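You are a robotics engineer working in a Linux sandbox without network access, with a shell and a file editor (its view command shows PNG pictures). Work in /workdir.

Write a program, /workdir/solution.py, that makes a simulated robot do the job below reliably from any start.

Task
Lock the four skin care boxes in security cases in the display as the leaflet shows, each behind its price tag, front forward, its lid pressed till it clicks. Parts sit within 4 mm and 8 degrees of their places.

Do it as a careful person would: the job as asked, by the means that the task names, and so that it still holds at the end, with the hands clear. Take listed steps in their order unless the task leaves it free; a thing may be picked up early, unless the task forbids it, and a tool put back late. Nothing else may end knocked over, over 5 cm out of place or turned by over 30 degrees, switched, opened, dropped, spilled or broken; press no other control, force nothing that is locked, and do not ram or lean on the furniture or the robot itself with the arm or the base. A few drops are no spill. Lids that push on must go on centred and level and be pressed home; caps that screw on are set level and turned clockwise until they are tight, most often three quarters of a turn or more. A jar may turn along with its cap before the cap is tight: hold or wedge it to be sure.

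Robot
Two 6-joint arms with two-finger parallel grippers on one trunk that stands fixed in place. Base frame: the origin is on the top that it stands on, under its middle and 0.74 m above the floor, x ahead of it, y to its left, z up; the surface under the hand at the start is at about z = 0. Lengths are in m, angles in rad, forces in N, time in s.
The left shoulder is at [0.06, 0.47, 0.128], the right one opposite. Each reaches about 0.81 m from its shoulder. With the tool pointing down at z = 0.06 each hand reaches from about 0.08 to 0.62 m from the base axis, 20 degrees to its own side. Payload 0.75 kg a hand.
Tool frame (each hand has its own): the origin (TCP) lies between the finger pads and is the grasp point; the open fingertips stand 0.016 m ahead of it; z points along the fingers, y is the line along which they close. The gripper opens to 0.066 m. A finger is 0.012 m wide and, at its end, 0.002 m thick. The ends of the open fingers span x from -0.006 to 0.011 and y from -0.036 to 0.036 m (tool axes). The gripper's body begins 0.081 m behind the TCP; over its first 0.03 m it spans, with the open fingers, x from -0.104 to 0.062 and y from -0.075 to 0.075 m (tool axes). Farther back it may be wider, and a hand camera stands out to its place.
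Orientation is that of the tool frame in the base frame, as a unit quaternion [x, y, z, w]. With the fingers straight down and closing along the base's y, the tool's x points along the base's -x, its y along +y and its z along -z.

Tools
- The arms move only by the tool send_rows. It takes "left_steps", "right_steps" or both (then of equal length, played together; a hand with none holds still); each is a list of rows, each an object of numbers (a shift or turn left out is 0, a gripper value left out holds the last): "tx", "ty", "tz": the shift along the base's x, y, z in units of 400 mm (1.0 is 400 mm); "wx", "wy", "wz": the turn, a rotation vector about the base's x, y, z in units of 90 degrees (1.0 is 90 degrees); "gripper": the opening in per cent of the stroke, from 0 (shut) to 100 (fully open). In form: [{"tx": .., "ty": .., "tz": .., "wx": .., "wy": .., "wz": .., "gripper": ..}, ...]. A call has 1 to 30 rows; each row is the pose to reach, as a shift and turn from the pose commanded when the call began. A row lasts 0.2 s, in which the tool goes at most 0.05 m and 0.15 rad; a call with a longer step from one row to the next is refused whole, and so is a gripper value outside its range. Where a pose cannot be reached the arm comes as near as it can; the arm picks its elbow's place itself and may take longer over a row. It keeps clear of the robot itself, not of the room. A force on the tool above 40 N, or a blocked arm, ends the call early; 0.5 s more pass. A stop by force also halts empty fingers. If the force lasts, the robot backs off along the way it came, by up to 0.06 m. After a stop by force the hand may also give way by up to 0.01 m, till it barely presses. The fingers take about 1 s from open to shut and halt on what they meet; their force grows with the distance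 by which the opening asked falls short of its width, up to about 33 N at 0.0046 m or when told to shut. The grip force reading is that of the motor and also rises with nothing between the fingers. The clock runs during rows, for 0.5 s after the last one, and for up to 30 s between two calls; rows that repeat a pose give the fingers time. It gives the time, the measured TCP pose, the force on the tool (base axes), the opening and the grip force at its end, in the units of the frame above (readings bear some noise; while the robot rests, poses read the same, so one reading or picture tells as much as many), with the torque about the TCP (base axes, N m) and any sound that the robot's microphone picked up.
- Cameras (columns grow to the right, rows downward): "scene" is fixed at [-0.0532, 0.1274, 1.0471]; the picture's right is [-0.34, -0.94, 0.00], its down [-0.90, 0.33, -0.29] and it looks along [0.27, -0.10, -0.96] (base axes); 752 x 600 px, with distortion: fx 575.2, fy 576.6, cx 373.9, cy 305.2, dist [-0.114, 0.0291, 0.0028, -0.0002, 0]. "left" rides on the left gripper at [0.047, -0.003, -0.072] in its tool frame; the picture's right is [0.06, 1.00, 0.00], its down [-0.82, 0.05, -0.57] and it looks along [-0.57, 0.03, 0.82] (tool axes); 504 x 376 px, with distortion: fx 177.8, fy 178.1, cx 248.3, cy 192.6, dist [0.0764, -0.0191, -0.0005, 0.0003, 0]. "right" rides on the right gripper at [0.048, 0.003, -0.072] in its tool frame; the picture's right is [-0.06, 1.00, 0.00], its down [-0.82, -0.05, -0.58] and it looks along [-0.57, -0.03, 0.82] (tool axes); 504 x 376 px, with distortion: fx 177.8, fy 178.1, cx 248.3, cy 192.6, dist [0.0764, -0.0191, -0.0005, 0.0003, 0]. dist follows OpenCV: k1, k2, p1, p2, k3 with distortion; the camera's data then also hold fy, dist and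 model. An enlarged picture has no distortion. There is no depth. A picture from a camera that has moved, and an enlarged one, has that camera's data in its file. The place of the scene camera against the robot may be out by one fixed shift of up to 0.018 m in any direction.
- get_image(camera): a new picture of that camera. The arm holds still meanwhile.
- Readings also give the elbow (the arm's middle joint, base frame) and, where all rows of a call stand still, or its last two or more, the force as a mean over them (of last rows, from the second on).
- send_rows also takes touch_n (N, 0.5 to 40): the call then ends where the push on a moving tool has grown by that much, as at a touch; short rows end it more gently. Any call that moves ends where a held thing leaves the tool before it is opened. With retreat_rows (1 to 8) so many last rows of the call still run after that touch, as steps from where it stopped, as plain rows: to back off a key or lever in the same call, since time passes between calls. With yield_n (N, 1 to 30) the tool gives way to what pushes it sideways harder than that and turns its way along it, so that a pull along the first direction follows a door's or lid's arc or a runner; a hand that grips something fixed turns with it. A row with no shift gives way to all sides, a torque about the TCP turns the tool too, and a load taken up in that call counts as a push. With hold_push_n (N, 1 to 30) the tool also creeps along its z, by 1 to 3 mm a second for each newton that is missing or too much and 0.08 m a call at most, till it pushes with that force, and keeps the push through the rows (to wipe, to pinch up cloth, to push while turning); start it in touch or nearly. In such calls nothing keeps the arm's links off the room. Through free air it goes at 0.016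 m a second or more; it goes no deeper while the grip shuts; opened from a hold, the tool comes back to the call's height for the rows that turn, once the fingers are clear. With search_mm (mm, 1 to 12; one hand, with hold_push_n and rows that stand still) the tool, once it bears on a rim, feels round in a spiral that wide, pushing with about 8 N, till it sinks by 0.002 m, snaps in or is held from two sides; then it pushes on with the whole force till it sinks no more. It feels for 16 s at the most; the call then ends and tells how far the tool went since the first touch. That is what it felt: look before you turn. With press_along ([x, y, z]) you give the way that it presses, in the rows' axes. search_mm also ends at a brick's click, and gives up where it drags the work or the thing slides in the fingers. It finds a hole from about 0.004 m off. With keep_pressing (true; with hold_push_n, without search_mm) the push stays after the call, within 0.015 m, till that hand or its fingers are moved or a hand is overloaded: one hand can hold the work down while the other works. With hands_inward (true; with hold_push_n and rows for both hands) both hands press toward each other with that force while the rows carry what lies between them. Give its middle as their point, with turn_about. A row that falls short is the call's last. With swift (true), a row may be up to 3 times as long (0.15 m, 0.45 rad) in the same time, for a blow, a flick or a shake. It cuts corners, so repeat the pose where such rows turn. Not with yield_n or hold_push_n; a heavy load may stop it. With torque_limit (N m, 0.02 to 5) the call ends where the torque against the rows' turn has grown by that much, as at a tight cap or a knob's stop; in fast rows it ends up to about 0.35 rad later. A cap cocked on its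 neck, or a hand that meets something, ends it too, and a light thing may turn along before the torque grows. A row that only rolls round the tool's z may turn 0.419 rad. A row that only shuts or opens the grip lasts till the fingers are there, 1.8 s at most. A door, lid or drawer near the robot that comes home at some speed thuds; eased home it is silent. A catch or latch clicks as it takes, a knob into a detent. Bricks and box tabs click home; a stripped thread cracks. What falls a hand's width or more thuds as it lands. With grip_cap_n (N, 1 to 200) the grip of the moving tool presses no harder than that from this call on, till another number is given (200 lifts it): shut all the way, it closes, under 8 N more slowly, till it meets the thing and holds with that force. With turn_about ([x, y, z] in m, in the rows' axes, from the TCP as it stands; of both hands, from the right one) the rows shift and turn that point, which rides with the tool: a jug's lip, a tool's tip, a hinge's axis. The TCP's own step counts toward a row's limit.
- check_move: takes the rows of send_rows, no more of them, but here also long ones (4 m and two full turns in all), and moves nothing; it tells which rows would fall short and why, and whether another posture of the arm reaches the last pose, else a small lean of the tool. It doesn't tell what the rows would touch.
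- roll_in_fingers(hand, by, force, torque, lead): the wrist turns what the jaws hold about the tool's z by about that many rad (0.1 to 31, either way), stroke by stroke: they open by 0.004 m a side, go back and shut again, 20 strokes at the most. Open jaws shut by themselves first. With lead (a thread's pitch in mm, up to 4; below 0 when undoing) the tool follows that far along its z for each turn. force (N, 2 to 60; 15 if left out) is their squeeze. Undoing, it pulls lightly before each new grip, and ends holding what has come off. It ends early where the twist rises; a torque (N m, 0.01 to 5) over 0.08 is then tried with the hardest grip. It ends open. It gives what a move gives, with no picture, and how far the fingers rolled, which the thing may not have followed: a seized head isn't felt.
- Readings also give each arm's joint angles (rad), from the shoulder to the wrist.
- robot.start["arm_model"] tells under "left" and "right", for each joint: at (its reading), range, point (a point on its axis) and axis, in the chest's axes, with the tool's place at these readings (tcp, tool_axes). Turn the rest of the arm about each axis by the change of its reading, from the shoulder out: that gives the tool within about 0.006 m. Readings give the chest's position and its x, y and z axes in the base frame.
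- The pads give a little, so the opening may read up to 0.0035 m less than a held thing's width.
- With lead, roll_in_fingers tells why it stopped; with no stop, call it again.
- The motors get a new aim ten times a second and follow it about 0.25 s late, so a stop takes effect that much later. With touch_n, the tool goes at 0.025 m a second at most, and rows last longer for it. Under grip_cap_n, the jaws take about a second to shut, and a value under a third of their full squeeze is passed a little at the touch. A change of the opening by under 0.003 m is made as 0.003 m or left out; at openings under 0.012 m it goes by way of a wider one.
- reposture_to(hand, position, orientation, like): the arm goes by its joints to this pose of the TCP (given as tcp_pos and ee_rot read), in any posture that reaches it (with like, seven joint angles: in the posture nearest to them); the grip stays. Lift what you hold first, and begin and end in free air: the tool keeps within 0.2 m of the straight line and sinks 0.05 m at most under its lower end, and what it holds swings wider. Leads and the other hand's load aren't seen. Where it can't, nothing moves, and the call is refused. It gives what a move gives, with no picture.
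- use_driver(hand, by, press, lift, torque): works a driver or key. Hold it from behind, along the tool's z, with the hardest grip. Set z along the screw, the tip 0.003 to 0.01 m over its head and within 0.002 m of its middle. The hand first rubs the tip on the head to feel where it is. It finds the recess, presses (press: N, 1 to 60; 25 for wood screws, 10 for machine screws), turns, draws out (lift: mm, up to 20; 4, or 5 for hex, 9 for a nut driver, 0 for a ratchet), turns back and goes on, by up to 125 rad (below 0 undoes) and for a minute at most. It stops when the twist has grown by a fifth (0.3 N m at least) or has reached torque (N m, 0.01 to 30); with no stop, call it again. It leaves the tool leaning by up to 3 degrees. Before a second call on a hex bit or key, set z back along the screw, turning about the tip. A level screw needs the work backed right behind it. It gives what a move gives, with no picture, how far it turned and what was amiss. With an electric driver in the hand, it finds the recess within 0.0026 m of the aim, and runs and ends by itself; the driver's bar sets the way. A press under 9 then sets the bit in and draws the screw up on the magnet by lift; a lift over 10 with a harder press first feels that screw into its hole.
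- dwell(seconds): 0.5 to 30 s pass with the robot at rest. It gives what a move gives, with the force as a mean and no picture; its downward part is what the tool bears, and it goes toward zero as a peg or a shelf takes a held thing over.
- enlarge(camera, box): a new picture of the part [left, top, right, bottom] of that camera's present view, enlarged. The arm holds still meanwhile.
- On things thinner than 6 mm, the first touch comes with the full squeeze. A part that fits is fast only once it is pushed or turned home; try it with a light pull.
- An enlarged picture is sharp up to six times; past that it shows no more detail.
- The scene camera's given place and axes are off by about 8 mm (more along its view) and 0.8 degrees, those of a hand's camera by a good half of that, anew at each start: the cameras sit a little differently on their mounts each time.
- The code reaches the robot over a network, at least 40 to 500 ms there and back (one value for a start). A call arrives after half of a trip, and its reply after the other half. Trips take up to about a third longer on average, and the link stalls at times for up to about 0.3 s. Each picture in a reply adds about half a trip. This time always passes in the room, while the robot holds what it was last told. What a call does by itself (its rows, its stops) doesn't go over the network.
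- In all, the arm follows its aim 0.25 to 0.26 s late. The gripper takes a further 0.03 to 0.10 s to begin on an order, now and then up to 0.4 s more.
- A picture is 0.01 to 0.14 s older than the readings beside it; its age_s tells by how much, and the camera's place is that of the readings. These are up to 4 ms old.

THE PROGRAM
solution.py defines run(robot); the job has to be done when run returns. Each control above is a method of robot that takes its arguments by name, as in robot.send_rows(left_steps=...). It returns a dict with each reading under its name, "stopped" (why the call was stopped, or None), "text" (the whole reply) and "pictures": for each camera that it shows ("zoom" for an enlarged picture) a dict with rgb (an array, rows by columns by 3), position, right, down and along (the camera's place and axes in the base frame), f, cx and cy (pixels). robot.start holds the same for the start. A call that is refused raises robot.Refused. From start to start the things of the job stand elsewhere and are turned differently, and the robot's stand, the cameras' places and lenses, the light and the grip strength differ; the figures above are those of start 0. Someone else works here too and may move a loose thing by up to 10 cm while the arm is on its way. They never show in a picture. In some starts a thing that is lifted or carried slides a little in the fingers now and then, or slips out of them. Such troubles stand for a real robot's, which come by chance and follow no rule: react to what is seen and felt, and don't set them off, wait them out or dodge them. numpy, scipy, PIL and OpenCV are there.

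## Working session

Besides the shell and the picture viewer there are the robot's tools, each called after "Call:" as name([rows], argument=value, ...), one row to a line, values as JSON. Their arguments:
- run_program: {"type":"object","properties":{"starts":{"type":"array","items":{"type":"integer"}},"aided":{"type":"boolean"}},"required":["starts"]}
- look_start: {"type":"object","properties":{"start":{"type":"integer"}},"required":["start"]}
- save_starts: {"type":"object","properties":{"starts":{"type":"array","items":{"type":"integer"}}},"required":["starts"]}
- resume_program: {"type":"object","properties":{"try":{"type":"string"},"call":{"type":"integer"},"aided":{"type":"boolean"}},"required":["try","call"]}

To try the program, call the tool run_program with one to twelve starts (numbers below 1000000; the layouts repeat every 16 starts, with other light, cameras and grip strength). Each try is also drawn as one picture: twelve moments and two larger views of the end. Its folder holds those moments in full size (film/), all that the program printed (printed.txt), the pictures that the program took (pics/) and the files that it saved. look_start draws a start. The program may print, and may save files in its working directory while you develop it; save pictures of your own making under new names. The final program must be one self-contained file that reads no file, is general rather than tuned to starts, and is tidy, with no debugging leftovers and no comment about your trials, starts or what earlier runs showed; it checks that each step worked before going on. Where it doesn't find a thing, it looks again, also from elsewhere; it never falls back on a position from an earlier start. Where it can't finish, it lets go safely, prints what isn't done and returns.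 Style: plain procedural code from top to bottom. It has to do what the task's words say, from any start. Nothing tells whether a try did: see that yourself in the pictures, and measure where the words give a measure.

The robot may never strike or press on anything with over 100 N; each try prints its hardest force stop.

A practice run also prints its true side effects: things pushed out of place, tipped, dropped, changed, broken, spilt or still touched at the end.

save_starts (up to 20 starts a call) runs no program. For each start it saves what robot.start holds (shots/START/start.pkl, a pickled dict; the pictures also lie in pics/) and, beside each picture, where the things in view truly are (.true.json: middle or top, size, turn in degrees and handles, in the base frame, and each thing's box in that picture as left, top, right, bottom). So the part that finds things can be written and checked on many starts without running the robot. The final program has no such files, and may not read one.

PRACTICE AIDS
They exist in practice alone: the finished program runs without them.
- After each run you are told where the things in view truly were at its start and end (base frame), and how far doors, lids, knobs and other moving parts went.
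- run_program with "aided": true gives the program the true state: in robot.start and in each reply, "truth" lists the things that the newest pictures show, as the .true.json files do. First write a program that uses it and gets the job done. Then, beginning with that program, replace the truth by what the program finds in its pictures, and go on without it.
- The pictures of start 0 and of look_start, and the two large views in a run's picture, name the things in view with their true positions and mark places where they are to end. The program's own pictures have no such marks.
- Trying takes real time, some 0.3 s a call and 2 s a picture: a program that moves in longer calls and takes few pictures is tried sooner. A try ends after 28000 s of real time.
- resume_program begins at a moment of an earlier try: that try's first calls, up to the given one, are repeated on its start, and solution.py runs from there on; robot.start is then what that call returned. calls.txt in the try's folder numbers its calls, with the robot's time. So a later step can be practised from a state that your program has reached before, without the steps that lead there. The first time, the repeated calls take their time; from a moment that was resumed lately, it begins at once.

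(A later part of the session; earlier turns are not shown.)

Call:
run_program(starts=[124,125,126,127,128,129,130,131,132,133,134,135], aided=true)

```text
start 124: the program ran to its end; ended at 690 s after 495 calls; force stops 0; side effects: none; picture: runs/038_start124/film.png
truly, at the start (base frame, m): tall security case middle [0.286, 0.268, 0.043], turned -78.0 degrees; serum box middle [0.112, -0.152, 0.049], turned -68.0 degrees; wide security case middle [0.315, 0.18, 0.025], turned -78.0 degrees; night cream box middle [0.355, -0.4, 0.031], turned -79.0 degrees; wide security case middle [0.355, -0.04, 0.025], turned -99.0 degrees; day cream box middle [0.38, 0.063, 0.031], turned 149.0 degrees; tall security case middle [0.405, -0.183, 0.043], turned -130.0 degrees; sun fluid box middle [0.254, 0.421, 0.049], turned -102.0 degrees; tall lock lid middle [0.072, 0.139, 0.017], turned 43.0 degrees; wide lock lid middle [0.125, 0.328, 0.017], turned -79.0 degrees; wide lock lid middle [0.185, -0.268, 0.017], turned -120.0 degrees; tall lock lid middle [0.235, -0.438, 0.017], turned 76.0 degrees; security case leaflet middle [0.585, -0.048, 0.133], turned -86.0 degrees
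truly, at the end (base frame, m): tall security case middle [0.215, 0.077, 0.051], turned -90.0 degrees; serum box middle [0.215, 0.076, 0.061], turned -89.0 degrees; wide security case middle [0.215, 0.003, 0.033], turned 90.0 degrees; night cream box middle [0.215, 0.002, 0.043], turned -90.0 degrees; wide security case middle [0.215, -0.083, 0.033], turned 90.0 degrees; day cream box middle [0.216, -0.083, 0.043], turned -89.0 degrees; tall security case middle [0.214, -0.158, 0.051], turned 180.0 degrees; sun fluid box middle [0.213, -0.158, 0.061], turned -90.0 degrees; tall lock lid middle [0.215, 0.077, 0.103], turned -90.0 degrees; wide lock lid middle [0.215, -0.083, 0.067], turned 90.0 degrees; wide lock lid middle [0.215, 0.003, 0.067], turned -90.0 degrees; tall lock lid middle [0.214, -0.158, 0.103], turned -1.0 degrees; shelf divider middle [0.285, -0.9, 0.037], turned -90.0 degrees; shelf divider middle [0.285, -0.942, 0.037], turned -90.0 degrees; shelf divider middle [0.285, -0.984, 0.037], turned -90.0 degrees
All four boxes are locked in their cases.
0 troubles []

start 125: the program ran to its end; ended at 552 s after 383 calls; force stops 0; side effects: none; picture: runs/038_start125/film.png
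truly, at the start (base frame, m): tall security case middle [0.358, 0.318, 0.043], turned -88.0 degrees; serum box middle [0.128, -0.228, 0.049], turned -105.0 degrees; wide security case middle [0.366, 0.174, 0.025], turned 38.0 degrees; night cream box middle [0.426, -0.361, 0.031], turned -71.0 degrees; wide security case middle [0.387, -0.088, 0.025], turned -17.0 degrees; day cream box middle [0.376, 0.035, 0.031], turned -115.0 degrees; tall security case middle [0.384, -0.287, 0.043], turned -81.0 degrees; sun fluid box middle [0.436, 0.293, 0.049], turned -54.0 degrees; tall lock lid middle [0.148, 0.161, 0.017], turned -71.0 degrees; wide lock lid middle [0.193, 0.311, 0.017], turned -83.0 degrees; wide lock lid middle [0.248, -0.396, 0.017], turned -119.0 degrees; tall lock lid middle [0.339, -0.438, 0.017], turned -129.0 degrees; security case leaflet middle [0.586, -0.101, 0.133], turned -86.0 degrees
truly, at the end (base frame, m): tall security case middle [0.264, 0.078, 0.051], turned -1.0 degrees; serum box middle [0.263, 0.077, 0.061], turned -91.0 degrees; wide security case middle [0.264, -0.084, 0.033], turned 90.0 degrees; night cream box middle [0.264, 0.005, 0.043], turned -90.0 degrees; wide security case middle [0.264, 0.005, 0.033], turned -90.0 degrees; day cream box middle [0.265, -0.083, 0.043], turned -90.0 degrees; tall security case middle [0.264, -0.157, 0.051], turned 90.0 degrees; sun fluid box middle [0.265, -0.156, 0.061], turned -90.0 degrees; tall lock lid middle [0.264, 0.078, 0.103], turned -1.0 degrees; wide lock lid middle [0.264, -0.084, 0.067], turned -90.0 degrees; wide lock lid middle [0.264, 0.005, 0.067], turned -90.0 degrees; tall lock lid middle [0.264, -0.157, 0.103], turned 0.0 degrees; shelf divider middle [0.335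, -0.9, 0.037], turned -90.0 degrees; shelf divider middle [0.335, -0.942, 0.037], turned -90.0 degrees; shelf divider middle [0.335, -0.984, 0.037], turned -90.0 degrees
All four boxes are locked in their cases.
1 troubles ['the wide lid is not seen where it was set down']

start 126: the program ran to its end; ended at 738 s after 740 calls; force stops 0; side effects: safer lid is still touched; picture: runs/038_start126/film.png
truly, at the start (base frame, m): tall security case middle [0.279, 0.293, 0.043], turned -75.0 degrees; serum box middle [0.043, -0.187, 0.049], turned -111.0 degrees; wide security case middle [0.285, 0.131, 0.025], turned 52.0 degrees; night cream box middle [0.23, -0.367, 0.031], turned -106.0 degrees; wide security case middle [0.324, -0.15, 0.025], turned -77.0 degrees; day cream box middle [0.304, 0.024, 0.031], turned -75.0 degrees; tall security case middle [0.256, -0.251, 0.043], turned -98.0 degrees; sun fluid box middle [0.369, 0.295, 0.049], turned 120.0 degrees; tall lock lid middle [0.197, 0.184, 0.017], turned -103.0 degrees; wide lock lid middle [0.096, 0.286, 0.017], turned -70.0 degrees; wide lock lid middle [0.052, -0.327, 0.017], turned -76.0 degrees; tall lock lid middle [0.285, -0.474, 0.017], turned -113.0 degrees; security case leaflet middle [0.518, -0.087, 0.133], turned -79.0 degrees
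truly, at the end (base frame, m): tall security case middle [0.165, 0.077, 0.051], turned 179.0 degrees; serum box middle [0.165, 0.076, 0.061], turned -91.0 degrees; wide security case middle [0.165, 0.004, 0.033], turned -90.0 degrees; night cream box middle [0.166, 0.003, 0.043], turned -90.0 degrees; wide security case middle [0.166, -0.082, 0.036], turned -90.0 degrees; day cream box middle [0.167, -0.08, 0.046], turned -90.0 degrees; tall security case middle [0.166, -0.149, 0.054], turned 90.0 degrees; sun fluid box middle [0.166, -0.141, 0.061], turned -90.0 degrees; tall lock lid middle [0.197, 0.184, 0.017], turned -103.0 degrees; wide lock lid middle [0.165, 0.004, 0.067], turned -90.0 degrees; wide lock lid middle [0.301, -0.081, 0.017], turned 180.0 degrees; tall lock lid middle [0.135, -0.11, 0.436], turned 0.0 degrees
Not done: the right hand is not clear (no clear way for the right arm).
Not done: the tall lid is not in its place behind the serum tag.
Not done: the wide lid is not in its place behind the day cream tag.
Not done: the tall lid is not in its place behind the sun fluid tag.
58 troubles ['the wide lid slid in the fingers', 'the wide lid slid in the fingers', 'the wide lid slid in the fingers', 'the tall lid does not go in']

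start 127: the program ran to its end; ended at 676 s after 498 calls; force stops 0; side effects: none; picture: runs/038_start127/film.png
truly, at the start (base frame, m): tall security case middle [0.467, 0.302, 0.043], turned -45.0 degrees; serum box middle [0.219, -0.17, 0.049], turned -69.0 degrees; wide security case middle [0.461, 0.217, 0.025], turned -100.0 degrees; night cream box middle [0.408, -0.298, 0.031], turned -90.0 degrees; wide security case middle [0.386, -0.065, 0.025], turned -93.0 degrees; day cream box middle [0.384, 0.15, 0.031], turned -111.0 degrees; tall security case middle [0.333, -0.2, 0.043], turned -112.0 degrees; sun fluid box middle [0.451, 0.467, 0.049], turned -52.0 degrees; tall lock lid middle [0.172, 0.27, 0.017], turned -89.0 degrees; wide lock lid middle [0.233, 0.428, 0.017], turned -160.0 degrees; wide lock lid middle [0.175, -0.319, 0.017], turned -57.0 degrees; tall lock lid middle [0.219, -0.415, 0.017], turned -101.0 degrees; security case leaflet middle [0.553, -0.063, 0.133], turned -88.0 degrees
truly, at the end (base frame, m): tall security case middle [0.264, 0.177, 0.051], turned -180.0 degrees; serum box middle [0.263, 0.176, 0.061], turned -90.0 degrees; wide security case middle [0.265, 0.104, 0.033], turned 90.0 degrees; night cream box middle [0.264, 0.103, 0.043], turned -90.0 degrees; wide security case middle [0.264, 0.015, 0.033], turned -90.0 degrees; day cream box middle [0.263, 0.014, 0.043], turned -91.0 degrees; tall security case middle [0.264, -0.058, 0.051], turned 180.0 degrees; sun fluid box middle [0.265, -0.057, 0.061], turned -90.0 degrees; tall lock lid middle [0.264, 0.177, 0.103], turned 90.0 degrees; wide lock lid middle [0.265, 0.104, 0.067], turned 90.0 degrees; wide lock lid middle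 [0.264, 0.015, 0.067], turned 90.0 degrees; tall lock lid middle [0.264, -0.058, 0.103], turned -180.0 degrees; shelf ticket middle [0.26, -0.972, 0.03], turned -90.0 degrees; shelf ticket middle [0.31, -0.972, 0.03], turned -90.0 degrees; shelf divider middle [0.335, -0.884, 0.037], turned -90.0 degrees; shelf divider middle [0.335, -0.842, 0.037], turned -90.0 degrees
All four boxes are locked in their cases.
0 troubles []

start 128: the program ran to its end; ended at 548 s after 419 calls; force stops 0; side effects: none; picture: runs/038_start128/film.png
truly, at the start (base frame, m): tall security case middle [0.379, 0.322, 0.043], turned -43.0 degrees; serum box middle [0.135, -0.181, 0.049], turned -103.0 degrees; wide security case middle [0.374, 0.198, 0.025], turned -44.0 degrees; night cream box middle [0.425, -0.262, 0.031], turned -73.0 degrees; wide security case middle [0.389, -0.042, 0.025], turned -119.0 degrees; day cream box middle [0.337, 0.099, 0.031], turned 111.0 degrees; tall security case middle [0.242, -0.235, 0.043], turned -109.0 degrees; sun fluid box middle [0.277, 0.419, 0.049], turned 159.0 degrees; tall lock lid middle [0.068, 0.194, 0.017], turned -20.0 degrees; wide lock lid middle [0.203, 0.341, 0.017], turned -88.0 degrees; wide lock lid middle [0.069, -0.291, 0.017], turned -51.0 degrees; tall lock lid middle [0.27, -0.435, 0.017], turned -136.0 degrees; security case leaflet middle [0.576, 0.098, 0.133], turned -89.0 degrees
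truly, at the end (base frame, m): tall security case middle [0.214, 0.126, 0.051], turned -90.0 degrees; serum box middle [0.214, 0.125, 0.061], turned -90.0 degrees; wide security case middle [0.214, -0.035, 0.033], turned -90.0 degrees; night cream box middle [0.215, 0.054, 0.043], turned -90.0 degrees; wide security case middle [0.214, 0.055, 0.033], turned -90.0 degrees; day cream box middle [0.215, -0.035, 0.043], turned -90.0 degrees; tall security case middle [0.214, -0.108, 0.051], turned 0.0 degrees; sun fluid box middle [0.213, -0.107, 0.061], turned -90.0 degrees; tall lock lid middle [0.214, 0.126, 0.103], turned -91.0 degrees; wide lock lid middle [0.214, 0.055, 0.067], turned 90.0 degrees; wide lock lid middle [0.214, -0.035, 0.067], turned -90.0 degrees; tall lock lid middle [0.214, -0.108, 0.103], turned 0.0 degrees
All four boxes are locked in their cases.
1 troubles ['the wide lid is not seen where it was set down']

start 129: the program ran to its end; ended at 428 s after 399 calls; force stops 0; side effects: none; picture: runs/038_start129/film.png
truly, at the start (base frame, m): tall security case middle [0.339, 0.383, 0.043], turned 133.0 degrees; serum box middle [0.115, -0.245, 0.049], turned -80.0 degrees; wide security case middle [0.407, 0.199, 0.025], turned -114.0 degrees; night cream box middle [0.299, -0.35, 0.031], turned -92.0 degrees; wide security case middle [0.328, -0.074, 0.025], turned -75.0 degrees; day cream box middle [0.33, 0.059, 0.031], turned -172.0 degrees; tall security case middle [0.223, -0.211, 0.043], turned -120.0 degrees; sun fluid box middle [0.395, 0.309, 0.049], turned -42.0 degrees; tall lock lid middle [0.302, 0.136, 0.017], turned -81.0 degrees; wide lock lid middle [0.117, 0.225, 0.017], turned -99.0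 degrees; wide lock lid middle [0.077, -0.326, 0.017], turned -71.0 degrees; tall lock lid middle [0.279, -0.44, 0.017], turned 43.0 degrees; security case leaflet middle [0.537, -0.127, 0.133], turned -71.0 degrees
truly, at the end (base frame, m): tall security case middle [0.215, 0.127, 0.051], turned 90.0 degrees; serum box middle [0.215, 0.126, 0.061], turned -90.0 degrees; wide security case middle [0.215, 0.054, 0.033], turned 90.0 degrees; night cream box middle [0.214, 0.053, 0.043], turned -90.0 degrees; wide security case middle [0.214, -0.034, 0.033], turned -90.0 degrees; day cream box middle [0.213, -0.034, 0.043], turned -90.0 degrees; tall security case middle [0.216, -0.107, 0.051], turned 0.0 degrees; sun fluid box middle [0.217, -0.108, 0.061], turned -90.0 degrees; tall lock lid middle [0.215, 0.127, 0.103], turned 180.0 degrees; wide lock lid middle [0.215, 0.054, 0.067], turned 90.0 degrees; wide lock lid middle [0.214, -0.034, 0.067], turned -90.0 degrees; tall lock lid middle [0.216, -0.107, 0.103], turned 90.0 degrees; shelf divider middle [0.285, -0.85, 0.037], turned -90.0 degrees; shelf divider middle [0.285, -0.892, 0.037], turned -90.0 degrees; shelf divider middle [0.285, -0.934, 0.037], turned -90.0 degrees; shelf ticket middle [0.21, -1.022, 0.03], turned -90.0 degrees
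All four boxes are locked in their cases.
0 troubles []

start 130: the program ran to its end; ended at 490 s after 348 calls; force stops 0; side effects: none; picture: runs/038_start130/film.png
truly, at the start (base frame, m): tall security case middle [0.372, 0.374, 0.043], turned -52.0 degrees; serum box middle [0.262, -0.201, 0.049], turned 58.0 degrees; wide security case middle [0.394, 0.216, 0.025], turned 42.0 degrees; night cream box middle [0.383, -0.353, 0.031], turned -91.0 degrees; wide security case middle [0.372, -0.015, 0.025], turned -104.0 degrees; day cream box middle [0.379, 0.098, 0.031], turned -82.0 degrees; tall security case middle [0.343, -0.216, 0.043], turned -109.0 degrees; sun fluid box middle [0.419, 0.301, 0.049], turned -85.0 degrees; tall lock lid middle [0.142, 0.16, 0.017], turned 119.0 degrees; wide lock lid middle [0.224, 0.351, 0.017], turned -125.0 degrees; wide lock lid middle [0.297, -0.328, 0.017], turned -121.0 degrees; tall lock lid middle [0.297, -0.433, 0.017], turned -86.0 degrees; security case leaflet middle [0.621, 0.089, 0.133], turned -100.0 degrees
truly, at the end (base frame, m): tall security case middle [0.266, 0.128, 0.051], turned 90.0 degrees; serum box middle [0.267, 0.128, 0.061], turned -90.0 degrees; wide security case middle [0.265, 0.055, 0.033], turned 90.0 degrees; night cream box middle [0.265, 0.054, 0.043], turned -90.0 degrees; wide security case middle [0.265, -0.035, 0.033], turned -90.0 degrees; day cream box middle [0.266, -0.034, 0.043], turned -90.0 degrees; tall security case middle [0.266, -0.107, 0.051], turned 1.0 degrees; sun fluid box middle [0.266, -0.106, 0.061], turned -89.0 degrees; tall lock lid middle [0.266, 0.128, 0.103], turned 0.0 degrees; wide lock lid middle [0.265,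 0.055, 0.067], turned -91.0 degrees; wide lock lid middle [0.265, -0.035, 0.067], turned -90.0 degrees; tall lock lid middle [0.266, -0.107, 0.103], turned 91.0 degrees; shelf divider middle [0.335, -0.85, 0.037], turned -90.0 degrees; shelf divider middle [0.335, -0.892, 0.037], turned -90.0 degrees; hair mask jar middle [0.12, 1.14, 0.025], turned -90.0 degrees; shelf divider middle [0.335, -0.934, 0.037], turned -90.0 degrees
All four boxes are locked in their cases.
0 troubles []

start 131: the program ran to its end; ended at 421 s after 413 calls; force stops 0; side effects: none; picture: runs/038_start131/film.png
truly, at the start (base frame, m): tall security case middle [0.382, 0.409, 0.043], turned -82.0 degrees; serum box middle [0.158, -0.129, 0.049], turned -108.0 degrees; wide security case middle [0.369, 0.293, 0.025], turned 111.0 degrees; night cream box middle [0.45, -0.223, 0.031], turned -44.0 degrees; wide security case middle [0.365, -0.004, 0.025], turned -28.0 degrees; day cream box middle [0.402, 0.184, 0.031], turned -128.0 degrees; tall security case middle [0.232, -0.199, 0.043], turned -113.0 degrees; sun fluid box middle [0.395, 0.477, 0.049], turned -102.0 degrees; tall lock lid middle [0.168, 0.185, 0.017], turned -76.0 degrees; wide lock lid middle [0.22, 0.42, 0.017], turned -75.0 degrees; wide lock lid middle [0.14, -0.279, 0.017], turned -102.0 degrees; tall lock lid middle [0.282, -0.363, 0.017], turned -80.0 degrees; security case leaflet middle [0.584, 0.14, 0.133], turned -88.0 degrees
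truly, at the end (base frame, m): tall security case middle [0.264, 0.178, 0.051], turned 90.0 degrees; serum box middle [0.263, 0.178, 0.061], turned -90.0 degrees; wide security case middle [0.266, 0.015, 0.033], turned 90.0 degrees; wide security case middle [0.265, 0.105, 0.033], turned -90.0 degrees; tall security case middle [0.265, -0.056, 0.051], turned 0.0 degrees; sun fluid box middle [0.266, -0.055, 0.061], turned -90.0 degrees; tall lock lid middle [0.264, 0.178, 0.103], turned 180.0 degrees; wide lock lid middle [0.265, 0.105, 0.067], turned -90.0 degrees; wide lock lid middle [0.266, 0.015, 0.067], turned -90.0 degrees; tall lock lid middle [0.265, -0.056, 0.103], turned 90.0 degrees; shelf divider middle [0.335, -0.8, 0.037], turned -90.0 degrees; shelf divider middle [0.335, -0.842, 0.037], turned -90.0 degrees; shelf divider middle [0.335, -0.884, 0.037], turned -90.0 degrees; shelf ticket middle [0.26, -0.972, 0.03], turned -90.0 degrees; shelf ticket middle [0.31, -0.972, 0.03], turned -90.0 degrees; shelf ticket middle [0.36, -0.972, 0.03], turned -90.0 degrees
All four boxes are locked in their cases.
0 troubles []

start 132: the program ran to its end; ended at 498 s after 325 calls; force stops 0; side effects: none; picture: runs/038_start132/film.png
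truly, at the start (base frame, m): tall security case middle [0.468, 0.249, 0.043], turned -58.0 degrees; serum box middle [0.181, -0.131, 0.049], turned -88.0 degrees; wide security case middle [0.373, 0.218, 0.025], turned -86.0 degrees; night cream box middle [0.336, -0.33, 0.031], turned -67.0 degrees; wide security case middle [0.378, -0.079, 0.025], turned 6.0 degrees; day cream box middle [0.369, 0.09, 0.031], turned -98.0 degrees; tall security case middle [0.328, -0.228, 0.043], turned -97.0 degrees; sun fluid box middle [0.314, 0.474, 0.049], turned -92.0 degrees; tall lock lid middle [0.228, 0.274, 0.017], turned -48.0 degrees; wide lock lid middle [0.14, 0.287, 0.017], turned -67.0 degrees; wide lock lid middle [0.138, -0.249, 0.017], turned -55.0 degrees; tall lock lid middle [0.248, -0.335, 0.017], turned 44.0 degrees; security case leaflet middle [0.606, -0.025, 0.133], turned -72.0 degrees
truly, at the end (base frame, m): tall security case middle [0.264, 0.127, 0.051], turned 180.0 degrees; serum box middle [0.264, 0.126, 0.061], turned -90.0 degrees; wide security case middle [0.265, 0.054, 0.033], turned 90.0 degrees; night cream box middle [0.264, 0.054, 0.043], turned -90.0 degrees; wide security case middle [0.265, -0.035, 0.033], turned -90.0 degrees; day cream box middle [0.265, -0.035, 0.043], turned -90.0 degrees; tall security case middle [0.264, -0.108, 0.051], turned -179.0 degrees; sun fluid box middle [0.265, -0.107, 0.061], turned -90.0 degrees; tall lock lid middle [0.264, 0.127, 0.103], turned 0.0 degrees; wide lock lid middle [0.265, 0.054, 0.067], turned 90.0 degrees; wide lock lid middle [0.265, -0.035, 0.067], turned 90.0 degrees; tall lock lid middle [0.264, -0.108, 0.103], turned 1.0 degrees; shelf divider middle [0.335, -0.85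, 0.037], turned -90.0 degrees; shelf divider middle [0.335, -0.892, 0.037], turned -90.0 degrees; shelf divider middle [0.335, -0.934, 0.037], turned -90.0 degrees; shelf ticket middle [0.26, -1.022, 0.03], turned -90.0 degrees
All four boxes are locked in their cases.
1 troubles ['the tall lid does not go in']

start 133: the program ran to its end; ended at 414 s after 548 calls; force stops 0; side effects: none; picture: runs/038_start133/film.png
truly, at the start (base frame, m): tall security case middle [0.341, 0.385, 0.043], turned -76.0 degrees; serum box middle [0.166, -0.11, 0.049], turned -131.0 degrees; wide security case middle [0.427, 0.28, 0.025], turned -72.0 degrees; night cream box middle [0.441, -0.205, 0.031], turned -96.0 degrees; wide security case middle [0.374, -0.042, 0.025], turned -109.0 degrees; day cream box middle [0.36, 0.188, 0.031], turned 77.0 degrees; tall security case middle [0.432, -0.132, 0.043], turned -75.0 degrees; sun fluid box middle [0.323, 0.481, 0.049], turned -177.0 degrees; tall lock lid middle [0.168, 0.217, 0.017], turned -83.0 degrees; wide lock lid middle [0.218, 0.422, 0.017], turned 176.0 degrees; wide lock lid middle [0.156, -0.243, 0.017], turned -49.0 degrees; security case leaflet middle [0.58, 0.136, 0.133], turned -92.0 degrees
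truly, at the end (base frame, m): tall security case middle [0.266, 0.178, 0.051], turned -90.0 degrees; serum box middle [0.267, 0.179, 0.061], turned -90.0 degrees; wide security case middle [0.266, 0.017, 0.033], turned 90.0 degrees; night cream box middle [0.265, 0.105, 0.043], turned -90.0 degrees; wide security case middle [0.265, 0.105, 0.033], turned 90.0 degrees; day cream box middle [0.267, 0.017, 0.043], turned -90.0 degrees; tall security case middle [0.264, -0.057, 0.051], turned -90.0 degrees; sun fluid box middle [0.263, -0.057, 0.061], turned -90.0 degrees; tall lock lid middle [0.266, 0.178, 0.103], turned 0.0 degrees; wide lock lid middle [0.265, 0.105, 0.067], turned 90.0 degrees; wide lock lid middle [0.266, 0.017, 0.067], turned -90.0 degrees; tall lock lid middle [0.264, -0.057, 0.103], turned -180.0 degrees; shelf ticket middle [0.26, -0.972, 0.03], turned -90.0 degrees; shelf ticket middle [0.31, -0.972, 0.03], turned -90.0 degrees; shelf divider middle [0.335, -0.884, 0.037], turned -90.0 degrees; shelf divider middle [0.335, -0.842, 0.037], turned -90.0 degrees
All four boxes are locked in their cases.
0 troubles []

start 134: the program ran to its end; ended at 496 s after 556 calls; force stops 0; side effects: none; picture: runs/038_start134/film.png
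truly, at the start (base frame, m): tall security case middle [0.348, 0.325, 0.043], turned -100.0 degrees; serum box middle [0.146, -0.17, 0.049], turned -121.0 degrees; wide security case middle [0.432, 0.158, 0.025], turned -111.0 degrees; night cream box middle [0.437, -0.194, 0.031], turned -91.0 degrees; wide security case middle [0.392, 0.02, 0.025], turned -94.0 degrees; day cream box middle [0.353, 0.106, 0.031], turned -102.0 degrees; tall security case middle [0.346, -0.19, 0.043], turned -92.0 degrees; sun fluid box middle [0.244, 0.448, 0.049], turned -14.0 degrees; tall lock lid middle [0.345, 0.188, 0.017], turned -53.0 degrees; wide lock lid middle [0.271, 0.344, 0.017], turned -89.0 degrees; wide lock lid middle [0.234, -0.29, 0.017], turned -115.0 degrees; tall lock lid middle [0.239, -0.409, 0.017], turned -72.0 degrees; security case leaflet middle [0.613, 0.01, 0.133], turned -90.0 degrees
truly, at the end (base frame, m): tall security case middle [0.264, 0.128, 0.051], turned 90.0 degrees; serum box middle [0.263, 0.127, 0.061], turned -90.0 degrees; wide security case middle [0.265, -0.034, 0.033], turned 90.0 degrees; night cream box middle [0.264, 0.055, 0.043], turned -90.0 degrees; wide security case middle [0.264, 0.055, 0.033], turned -90.0 degrees; day cream box middle [0.265, -0.034, 0.043], turned -90.0 degrees; tall security case middle [0.264, -0.107, 0.051], turned 90.0 degrees; sun fluid box middle [0.265, -0.108, 0.061], turned -90.0 degrees; tall lock lid middle [0.264, 0.128, 0.103], turned 0.0 degrees; wide lock lid middle [0.264, 0.055, 0.067], turned -90.0 degrees; wide lock lid middle [0.265, -0.034, 0.067], turned -90.0 degrees; tall lock lid middle [0.264, -0.107, 0.103], turned 90.0 degrees; shelf divider middle [0.335, -0.85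, 0.037], turned -90.0 degrees; shelf divider middle [0.335, -0.892, 0.037], turned -90.0 degrees; shelf divider middle [0.335, -0.934, 0.037], turned -90.0 degrees; shelf ticket middle [0.26, -1.022, 0.03], turned -90.0 degrees
All four boxes are locked in their cases.
1 troubles ['the tall lid slid in the fingers']

start 135: the program ran to its end; ended at 890 s after 461 calls; force stops 0; side effects: none; picture: runs/038_start135/film.png
truly, at the start (base frame, m): tall security case middle [0.359, 0.42, 0.043], turned -54.0 degrees; serum box middle [0.171, -0.152, 0.049], turned 128.0 degrees; wide security case middle [0.346, 0.31, 0.025], turned -94.0 degrees; night cream box middle [0.327, -0.279, 0.031], turned -97.0 degrees; wide security case middle [0.361, -0.072, 0.025], turned -119.0 degrees; day cream box middle [0.385, 0.14, 0.031], turned -92.0 degrees; tall security case middle [0.377, -0.178, 0.043], turned -94.0 degrees; sun fluid box middle [0.329, 0.489, 0.049], turned -89.0 degrees; tall lock lid middle [0.125, 0.249, 0.017], turned -94.0 degrees; wide lock lid middle [0.267, 0.389, 0.017], turned -87.0 degrees; wide lock lid middle [0.165, -0.28, 0.017], turned -86.0 degrees; tall lock lid middle [0.419, -0.346, 0.017], turned -81.0 degrees; security case leaflet middle [0.589, 0.034, 0.133], turned -109.0 degrees
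truly, at the end (base frame, m): tall security case middle [0.264, 0.178, 0.051], turned 90.0 degrees; serum box middle [0.263, 0.178, 0.061], turned -90.0 degrees; wide security case middle [0.264, 0.105, 0.033], turned -90.0 degrees; night cream box middle [0.265, 0.104, 0.043], turned -90.0 degrees; wide security case middle [0.265, 0.016, 0.033], turned -90.0 degrees; day cream box middle [0.265, 0.015, 0.043], turned -90.0 degrees; tall security case middle [0.265, -0.056, 0.051], turned 90.0 degrees; sun fluid box middle [0.265, -0.057, 0.061], turned -90.0 degrees; tall lock lid middle [0.264, 0.178, 0.103], turned 90.0 degrees; wide lock lid middle [0.264, 0.105, 0.067], turned -90.0 degrees; wide lock lid middle [0.265, 0.016, 0.067], turned -90.0 degrees; tall lock lid middle [0.265, -0.056, 0.103], turned 0.0 degrees; shelf divider middle [0.335, -0.8, 0.037], turned -90.0 degrees; shelf divider middle [0.335, -0.842, 0.037], turned -90.0 degrees; shelf divider middle [0.335, -0.884, 0.037], turned -90.0 degrees; shelf ticket middle [0.26, -0.972, 0.03], turned -90.0 degrees
Not done: the wide case is not in its place behind the night cream tag.
Not done: the night cream is not in its place behind the night cream tag.
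Not done: the wide lid is not in its place behind the night cream tag.
0 troubles []
```

```bash
cd /workdir; grep -n "TROUBLE\|^PICK\|PUT\|SLID\|REFUSED\|STOPPED" runs/038_start126/log.txt | cut -c1-170 | head -70; echo; grep -n "FIRST\|SURVEY\|FOUND\|FITS\|cross" runs/038_start135/log.txt | cut -c1-260 | head -30
```

```text
4:PICK #35 t=8 wide case [0.286 0.131 0.025] left tilt -0 cost 1.3 slot 1 
13:  PUT slot 1 [ -0.2   0.2   0.1 |-0.00 -0.00 -0.07]
14:PICK #74 t=49 wide case [ 0.325 -0.151  0.025] right tilt -0 cost 1.3 slot 2 
23:  PUT slot 2 [  0.8  -0.9   0.0 | 0.01  0.00 -0.01]
24:PICK #116 t=90 tall case [ 0.258 -0.252  0.043] right tilt 0 cost 0.0 slot 3 
32:  PUT slot 3 [ -0.2  -0.7   0.0 | 0.00 -0.00 -0.04]
33:PICK #138 t=125 tall case [0.281 0.295 0.044] left tilt 0 cost 0.0 slot 0 
41:  PUT slot 0 [  0.1  -0.2   0.0 |-0.00  0.00  0.02]
44:PICK #170 t=172 night cream [ 0.231 -0.369  0.031] right tilt 0 cost 0.0 slot 1 read
55:  PUT slot 1 [  0.6  -1.0  -0.0 | 0.00 -0.00  0.21]
56:PICK #192 t=202 day cream [0.306 0.025 0.029] right tilt 0 cost 0.0 slot 2 read
69:  PUT slot 2 [  0.4  -0.5  -0.0 | 0.00  0.00 -0.43]
70:PICK #218 t=231 serum [ 0.043 -0.186  0.049] right tilt -18 cost 0.9 slot 0 read
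80:  PUT slot 0 [  0.1  -0.4   0.0 |-0.00 -0.00 -0.19]
81:PICK #237 t=255 sun fluid [0.371 0.299 0.048] left tilt -36 cost 2.9 slot 3 read
94:  PUT slot 3 [ -0.6   0.4  -0.1 | 0.00  0.00  0.37]
95:PICK #309 t=300 wide lid [0.096 0.288 0.016] left tilt 1 cost 0.0 slot 1 
110:  PUT slot 1 [  0.0  -0.4   0.0 | 0.00  0.00  0.40]
111:PICK #366 t=346 wide lid [ 0.052 -0.328  0.017] right tilt 10 cost 1.5 slot 2 
116:  SLID 0.6s [ -1.4  -0.0   1.1 | 0.91 -46.26  0.08]
118:  TROUBLE the wide lid slid in the fingers
122:  PUT slot None [  2.0  -0.9   0.0 | 0.01 -0.00 -0.37]
125:PICK #392 t=413 wide lid [ 0.302 -0.08   0.035] right tilt 45 cost 5.7 DETOUR [ 0.34  -0.18   0.017] read
131:  PUT slot None [ -0.9   0.1   0.0 | 0.00  0.00  0.56]
132:PICK #435 t=444 wide lid [ 0.339 -0.18   0.017] right tilt -0 cost 0.0 slot 2 read
136:  SLID 0.5s [ -0.4   0.0  -0.3 |-0.03 18.79  0.41]
138:  TROUBLE the wide lid slid in the fingers
142:  PUT slot None [  1.7  -1.3   0.0 | 0.00  0.01 -0.50]
143:PICK #482 t=483 wide lid [ 0.302 -0.081  0.017] right tilt 0 cost 0.0 slot 2 read
147:  SLID 0.5s [ -1.7   0.1   0.4 | 0.38 17.82  0.65]
149:  TROUBLE the wide lid slid in the fingers
153:  PUT slot None [  0.3  -0.3  -0.0 | 0.00  0.01 -0.04]
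154:PICK #528 t=518 tall lid [ 0.286 -0.476  0.017] right tilt -0 cost 0.0 slot 3 
172:  TROUBLE the tall lid does not go in
183:  SLID 0.4s [ -0.6   0.1  -0.5 | 1.81  7.85  0.52]
185:  TROUBLE the tall lid slid in the fingers
187:  TROUBLE no way to move the tall lid
189:  TROUBLE no way to move the tall lid
191:  TROUBLE no way to move the tall lid
193:  TROUBLE no way to move the tall lid
195:  TROUBLE no way to move the tall lid
197:  TROUBLE no way to move the tall lid
199:  TROUBLE no way to move the tall lid
201:  TROUBLE no way to move the tall lid
203:  TROUBLE no way to move the tall lid
205:  TROUBLE no way to move the tall lid
207:  TROUBLE no way to move the tall lid
209:  TROUBLE no way to move the tall lid
211:  TROUBLE no way to move the tall lid
213:  TROUBLE no way to move the tall lid
215:  TROUBLE no way to move the tall lid
217:  TROUBLE no way to move the tall lid
219:  TROUBLE no way to move the tall lid
221:  TROUBLE no way to move the tall lid
223:  TROUBLE no way to move the tall lid
225:  TROUBLE no way to move the tall lid
227:  TROUBLE no way to move the tall lid
229:  TROUBLE no way to move the tall lid
231:  TROUBLE no way to move the tall lid
233:  TROUBLE no way to move the tall lid
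235:  TROUBLE no way to move the tall lid
237:  TROUBLE no way to move the tall lid
239:  TROUBLE no way to move the tall lid
241:  TROUBLE no way to move the tall lid
243:  TROUBLE no way to move the tall lid
245:  TROUBLE no way to move the tall lid
247:  TROUBLE no way to move the tall lid
249:  TROUBLE no way to move the tall lid
251:  TROUBLE no way to move the tall lid
253:  TROUBLE no way to move the tall lid

1:FIRST d(265,60,13) s(170,-153,49) nc(328,-278,31) dc(385,140,31) sf(330,490,49) tl(125,249,17) wl(268,389,17) wl(165,-279,17) tl(420,-345,17) wc(347,310,25) wc(362,-72,25) tc(377,-178,43) ['tall case']
4:SURVEY #14 0.1s d(265,60,13) s(170,-153,49) nc(328,-279,31) dc(385,140,31) sf(330,490,49) tl(125,249,17) wl(268,389,17) wl(165,-279,17) tl(420,-345,17) wc(347,310,25) wc(362,-72,25) tc(377,-179,43) ['tall case']
11:  FOUND tall case [0.361 0.421 0.043] m0.93 z43 t0 err[2 1 0]/0 slot None
159:  FITS1 wide lid 33s m0.56 z60 t165a err[  4 -15  -7]/0 | m0.55 z90 t169a err[-10  25  23]/0 | m0.53 z77 t14a err[ 2 12 10]/0
162:    cross m0.56 z60 t165a err[  4 -15  -7]/0 -> m0.53 z64 t179a err[-1 -1 -3]/0
163:    cross m0.55 z90 t169a err[-10  25  23]/0 -> m0.43 z68 t159a err[-7 -4  1]/0
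164:    cross m0.53 z77 t14a err[ 2 12 10]/0 -> m0.62 z67 t2a err[ 0 -1  0]/0
165:    cross m0.51 z-12 t25a err[  13 -111  -79]/0 -> m0.36 z49 t23a err[  3 -31 -18]/0
166:    cross m0.48 z65 t124a err[ -5 -10  -2]/0 -> m0.32 z50 t117a err[ -5 -25 -17]/0
167:    cross m0.48 z67 t119a err[-5 -6  0]/0 -> m0.34 z116 t110a err[-12 -31  49]/0
168:  FOUND wide lid [0.265 0.015 0.067] m0.62 z67 t2a err[ 0 -1  0]/0 slot None
169:SURVEY #359 33.6s d(265,60,13) s(265,176,61) nc(266,104,43)!missed dc(266,16,43) sf(266,-57,61) tl(265,177,103) wl(265,15,67) wl(266,16,67) tl(265,-57,103) wc(265,104,33) wc(266,17,33) tc(265,-57,51) tc(266,177,51) []
172:  FITS2 night cream 17s 
173:  FITS3 wide case 50s m0.32 z50 t95a err[-15  13  17]/0 | m0.32 z43 t133a err[ -8 -17  10]/0 | m0.31 z60 t135a err[-17  14  27]/0
176:    cross m0.32 z50 t95a err[-15  13  17]/0 -> m0.23 z9 t97a err[-12 -31 -24]/0
177:    cross m0.32 z43 t133a err[ -8 -17  10]/0 -> m0.19 z35 t129a err[ -8 -25   2]/0
178:    cross m0.31 z60 t135a err[-17  14  27]/0 -> m0.18 z85 t133a err[-20  42  52]/0
179:    cross m0.31 z57 t95a err[-16  39  24]/0 -> m0.23 z105 t99a err[-23  92  72]/0
180:SURVEY #384 67.8s d(265,60,13) s(265,176,61) nc(266,104,43)!lost dc(266,16,43) sf(266,-57,61) tl(265,178,103) wl(265,15,67) wl(266,16,67) tl(266,-57,103) wc(265,104,33)!missed wc(266,17,33) tc(265,-57,51) tc(266,177,51) ['night cream']
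183:  FITS4 night cream 16s 
184:  FITS5 wide case 48s m0.37 z57 t128a err[-298  -24   24]/0 | m0.34 z60 t130a err[-17  11  27]/0 | m0.33 z46 t95a err[-15   8  13]/0
187:SURVEY #401 64.4s d(265,60,13) s(265,176,61) nc(266,104,43)!lost dc(266,16,43) sf(266,-57,61) tl(264,178,103) wl(265,15,67) wl(265,15,67) tl(266,-57,103) wc(265,104,33)!lost wc(266,17,33) tc(265,-57,51) tc(266,177,51) ['night cream', 'wide case']
```

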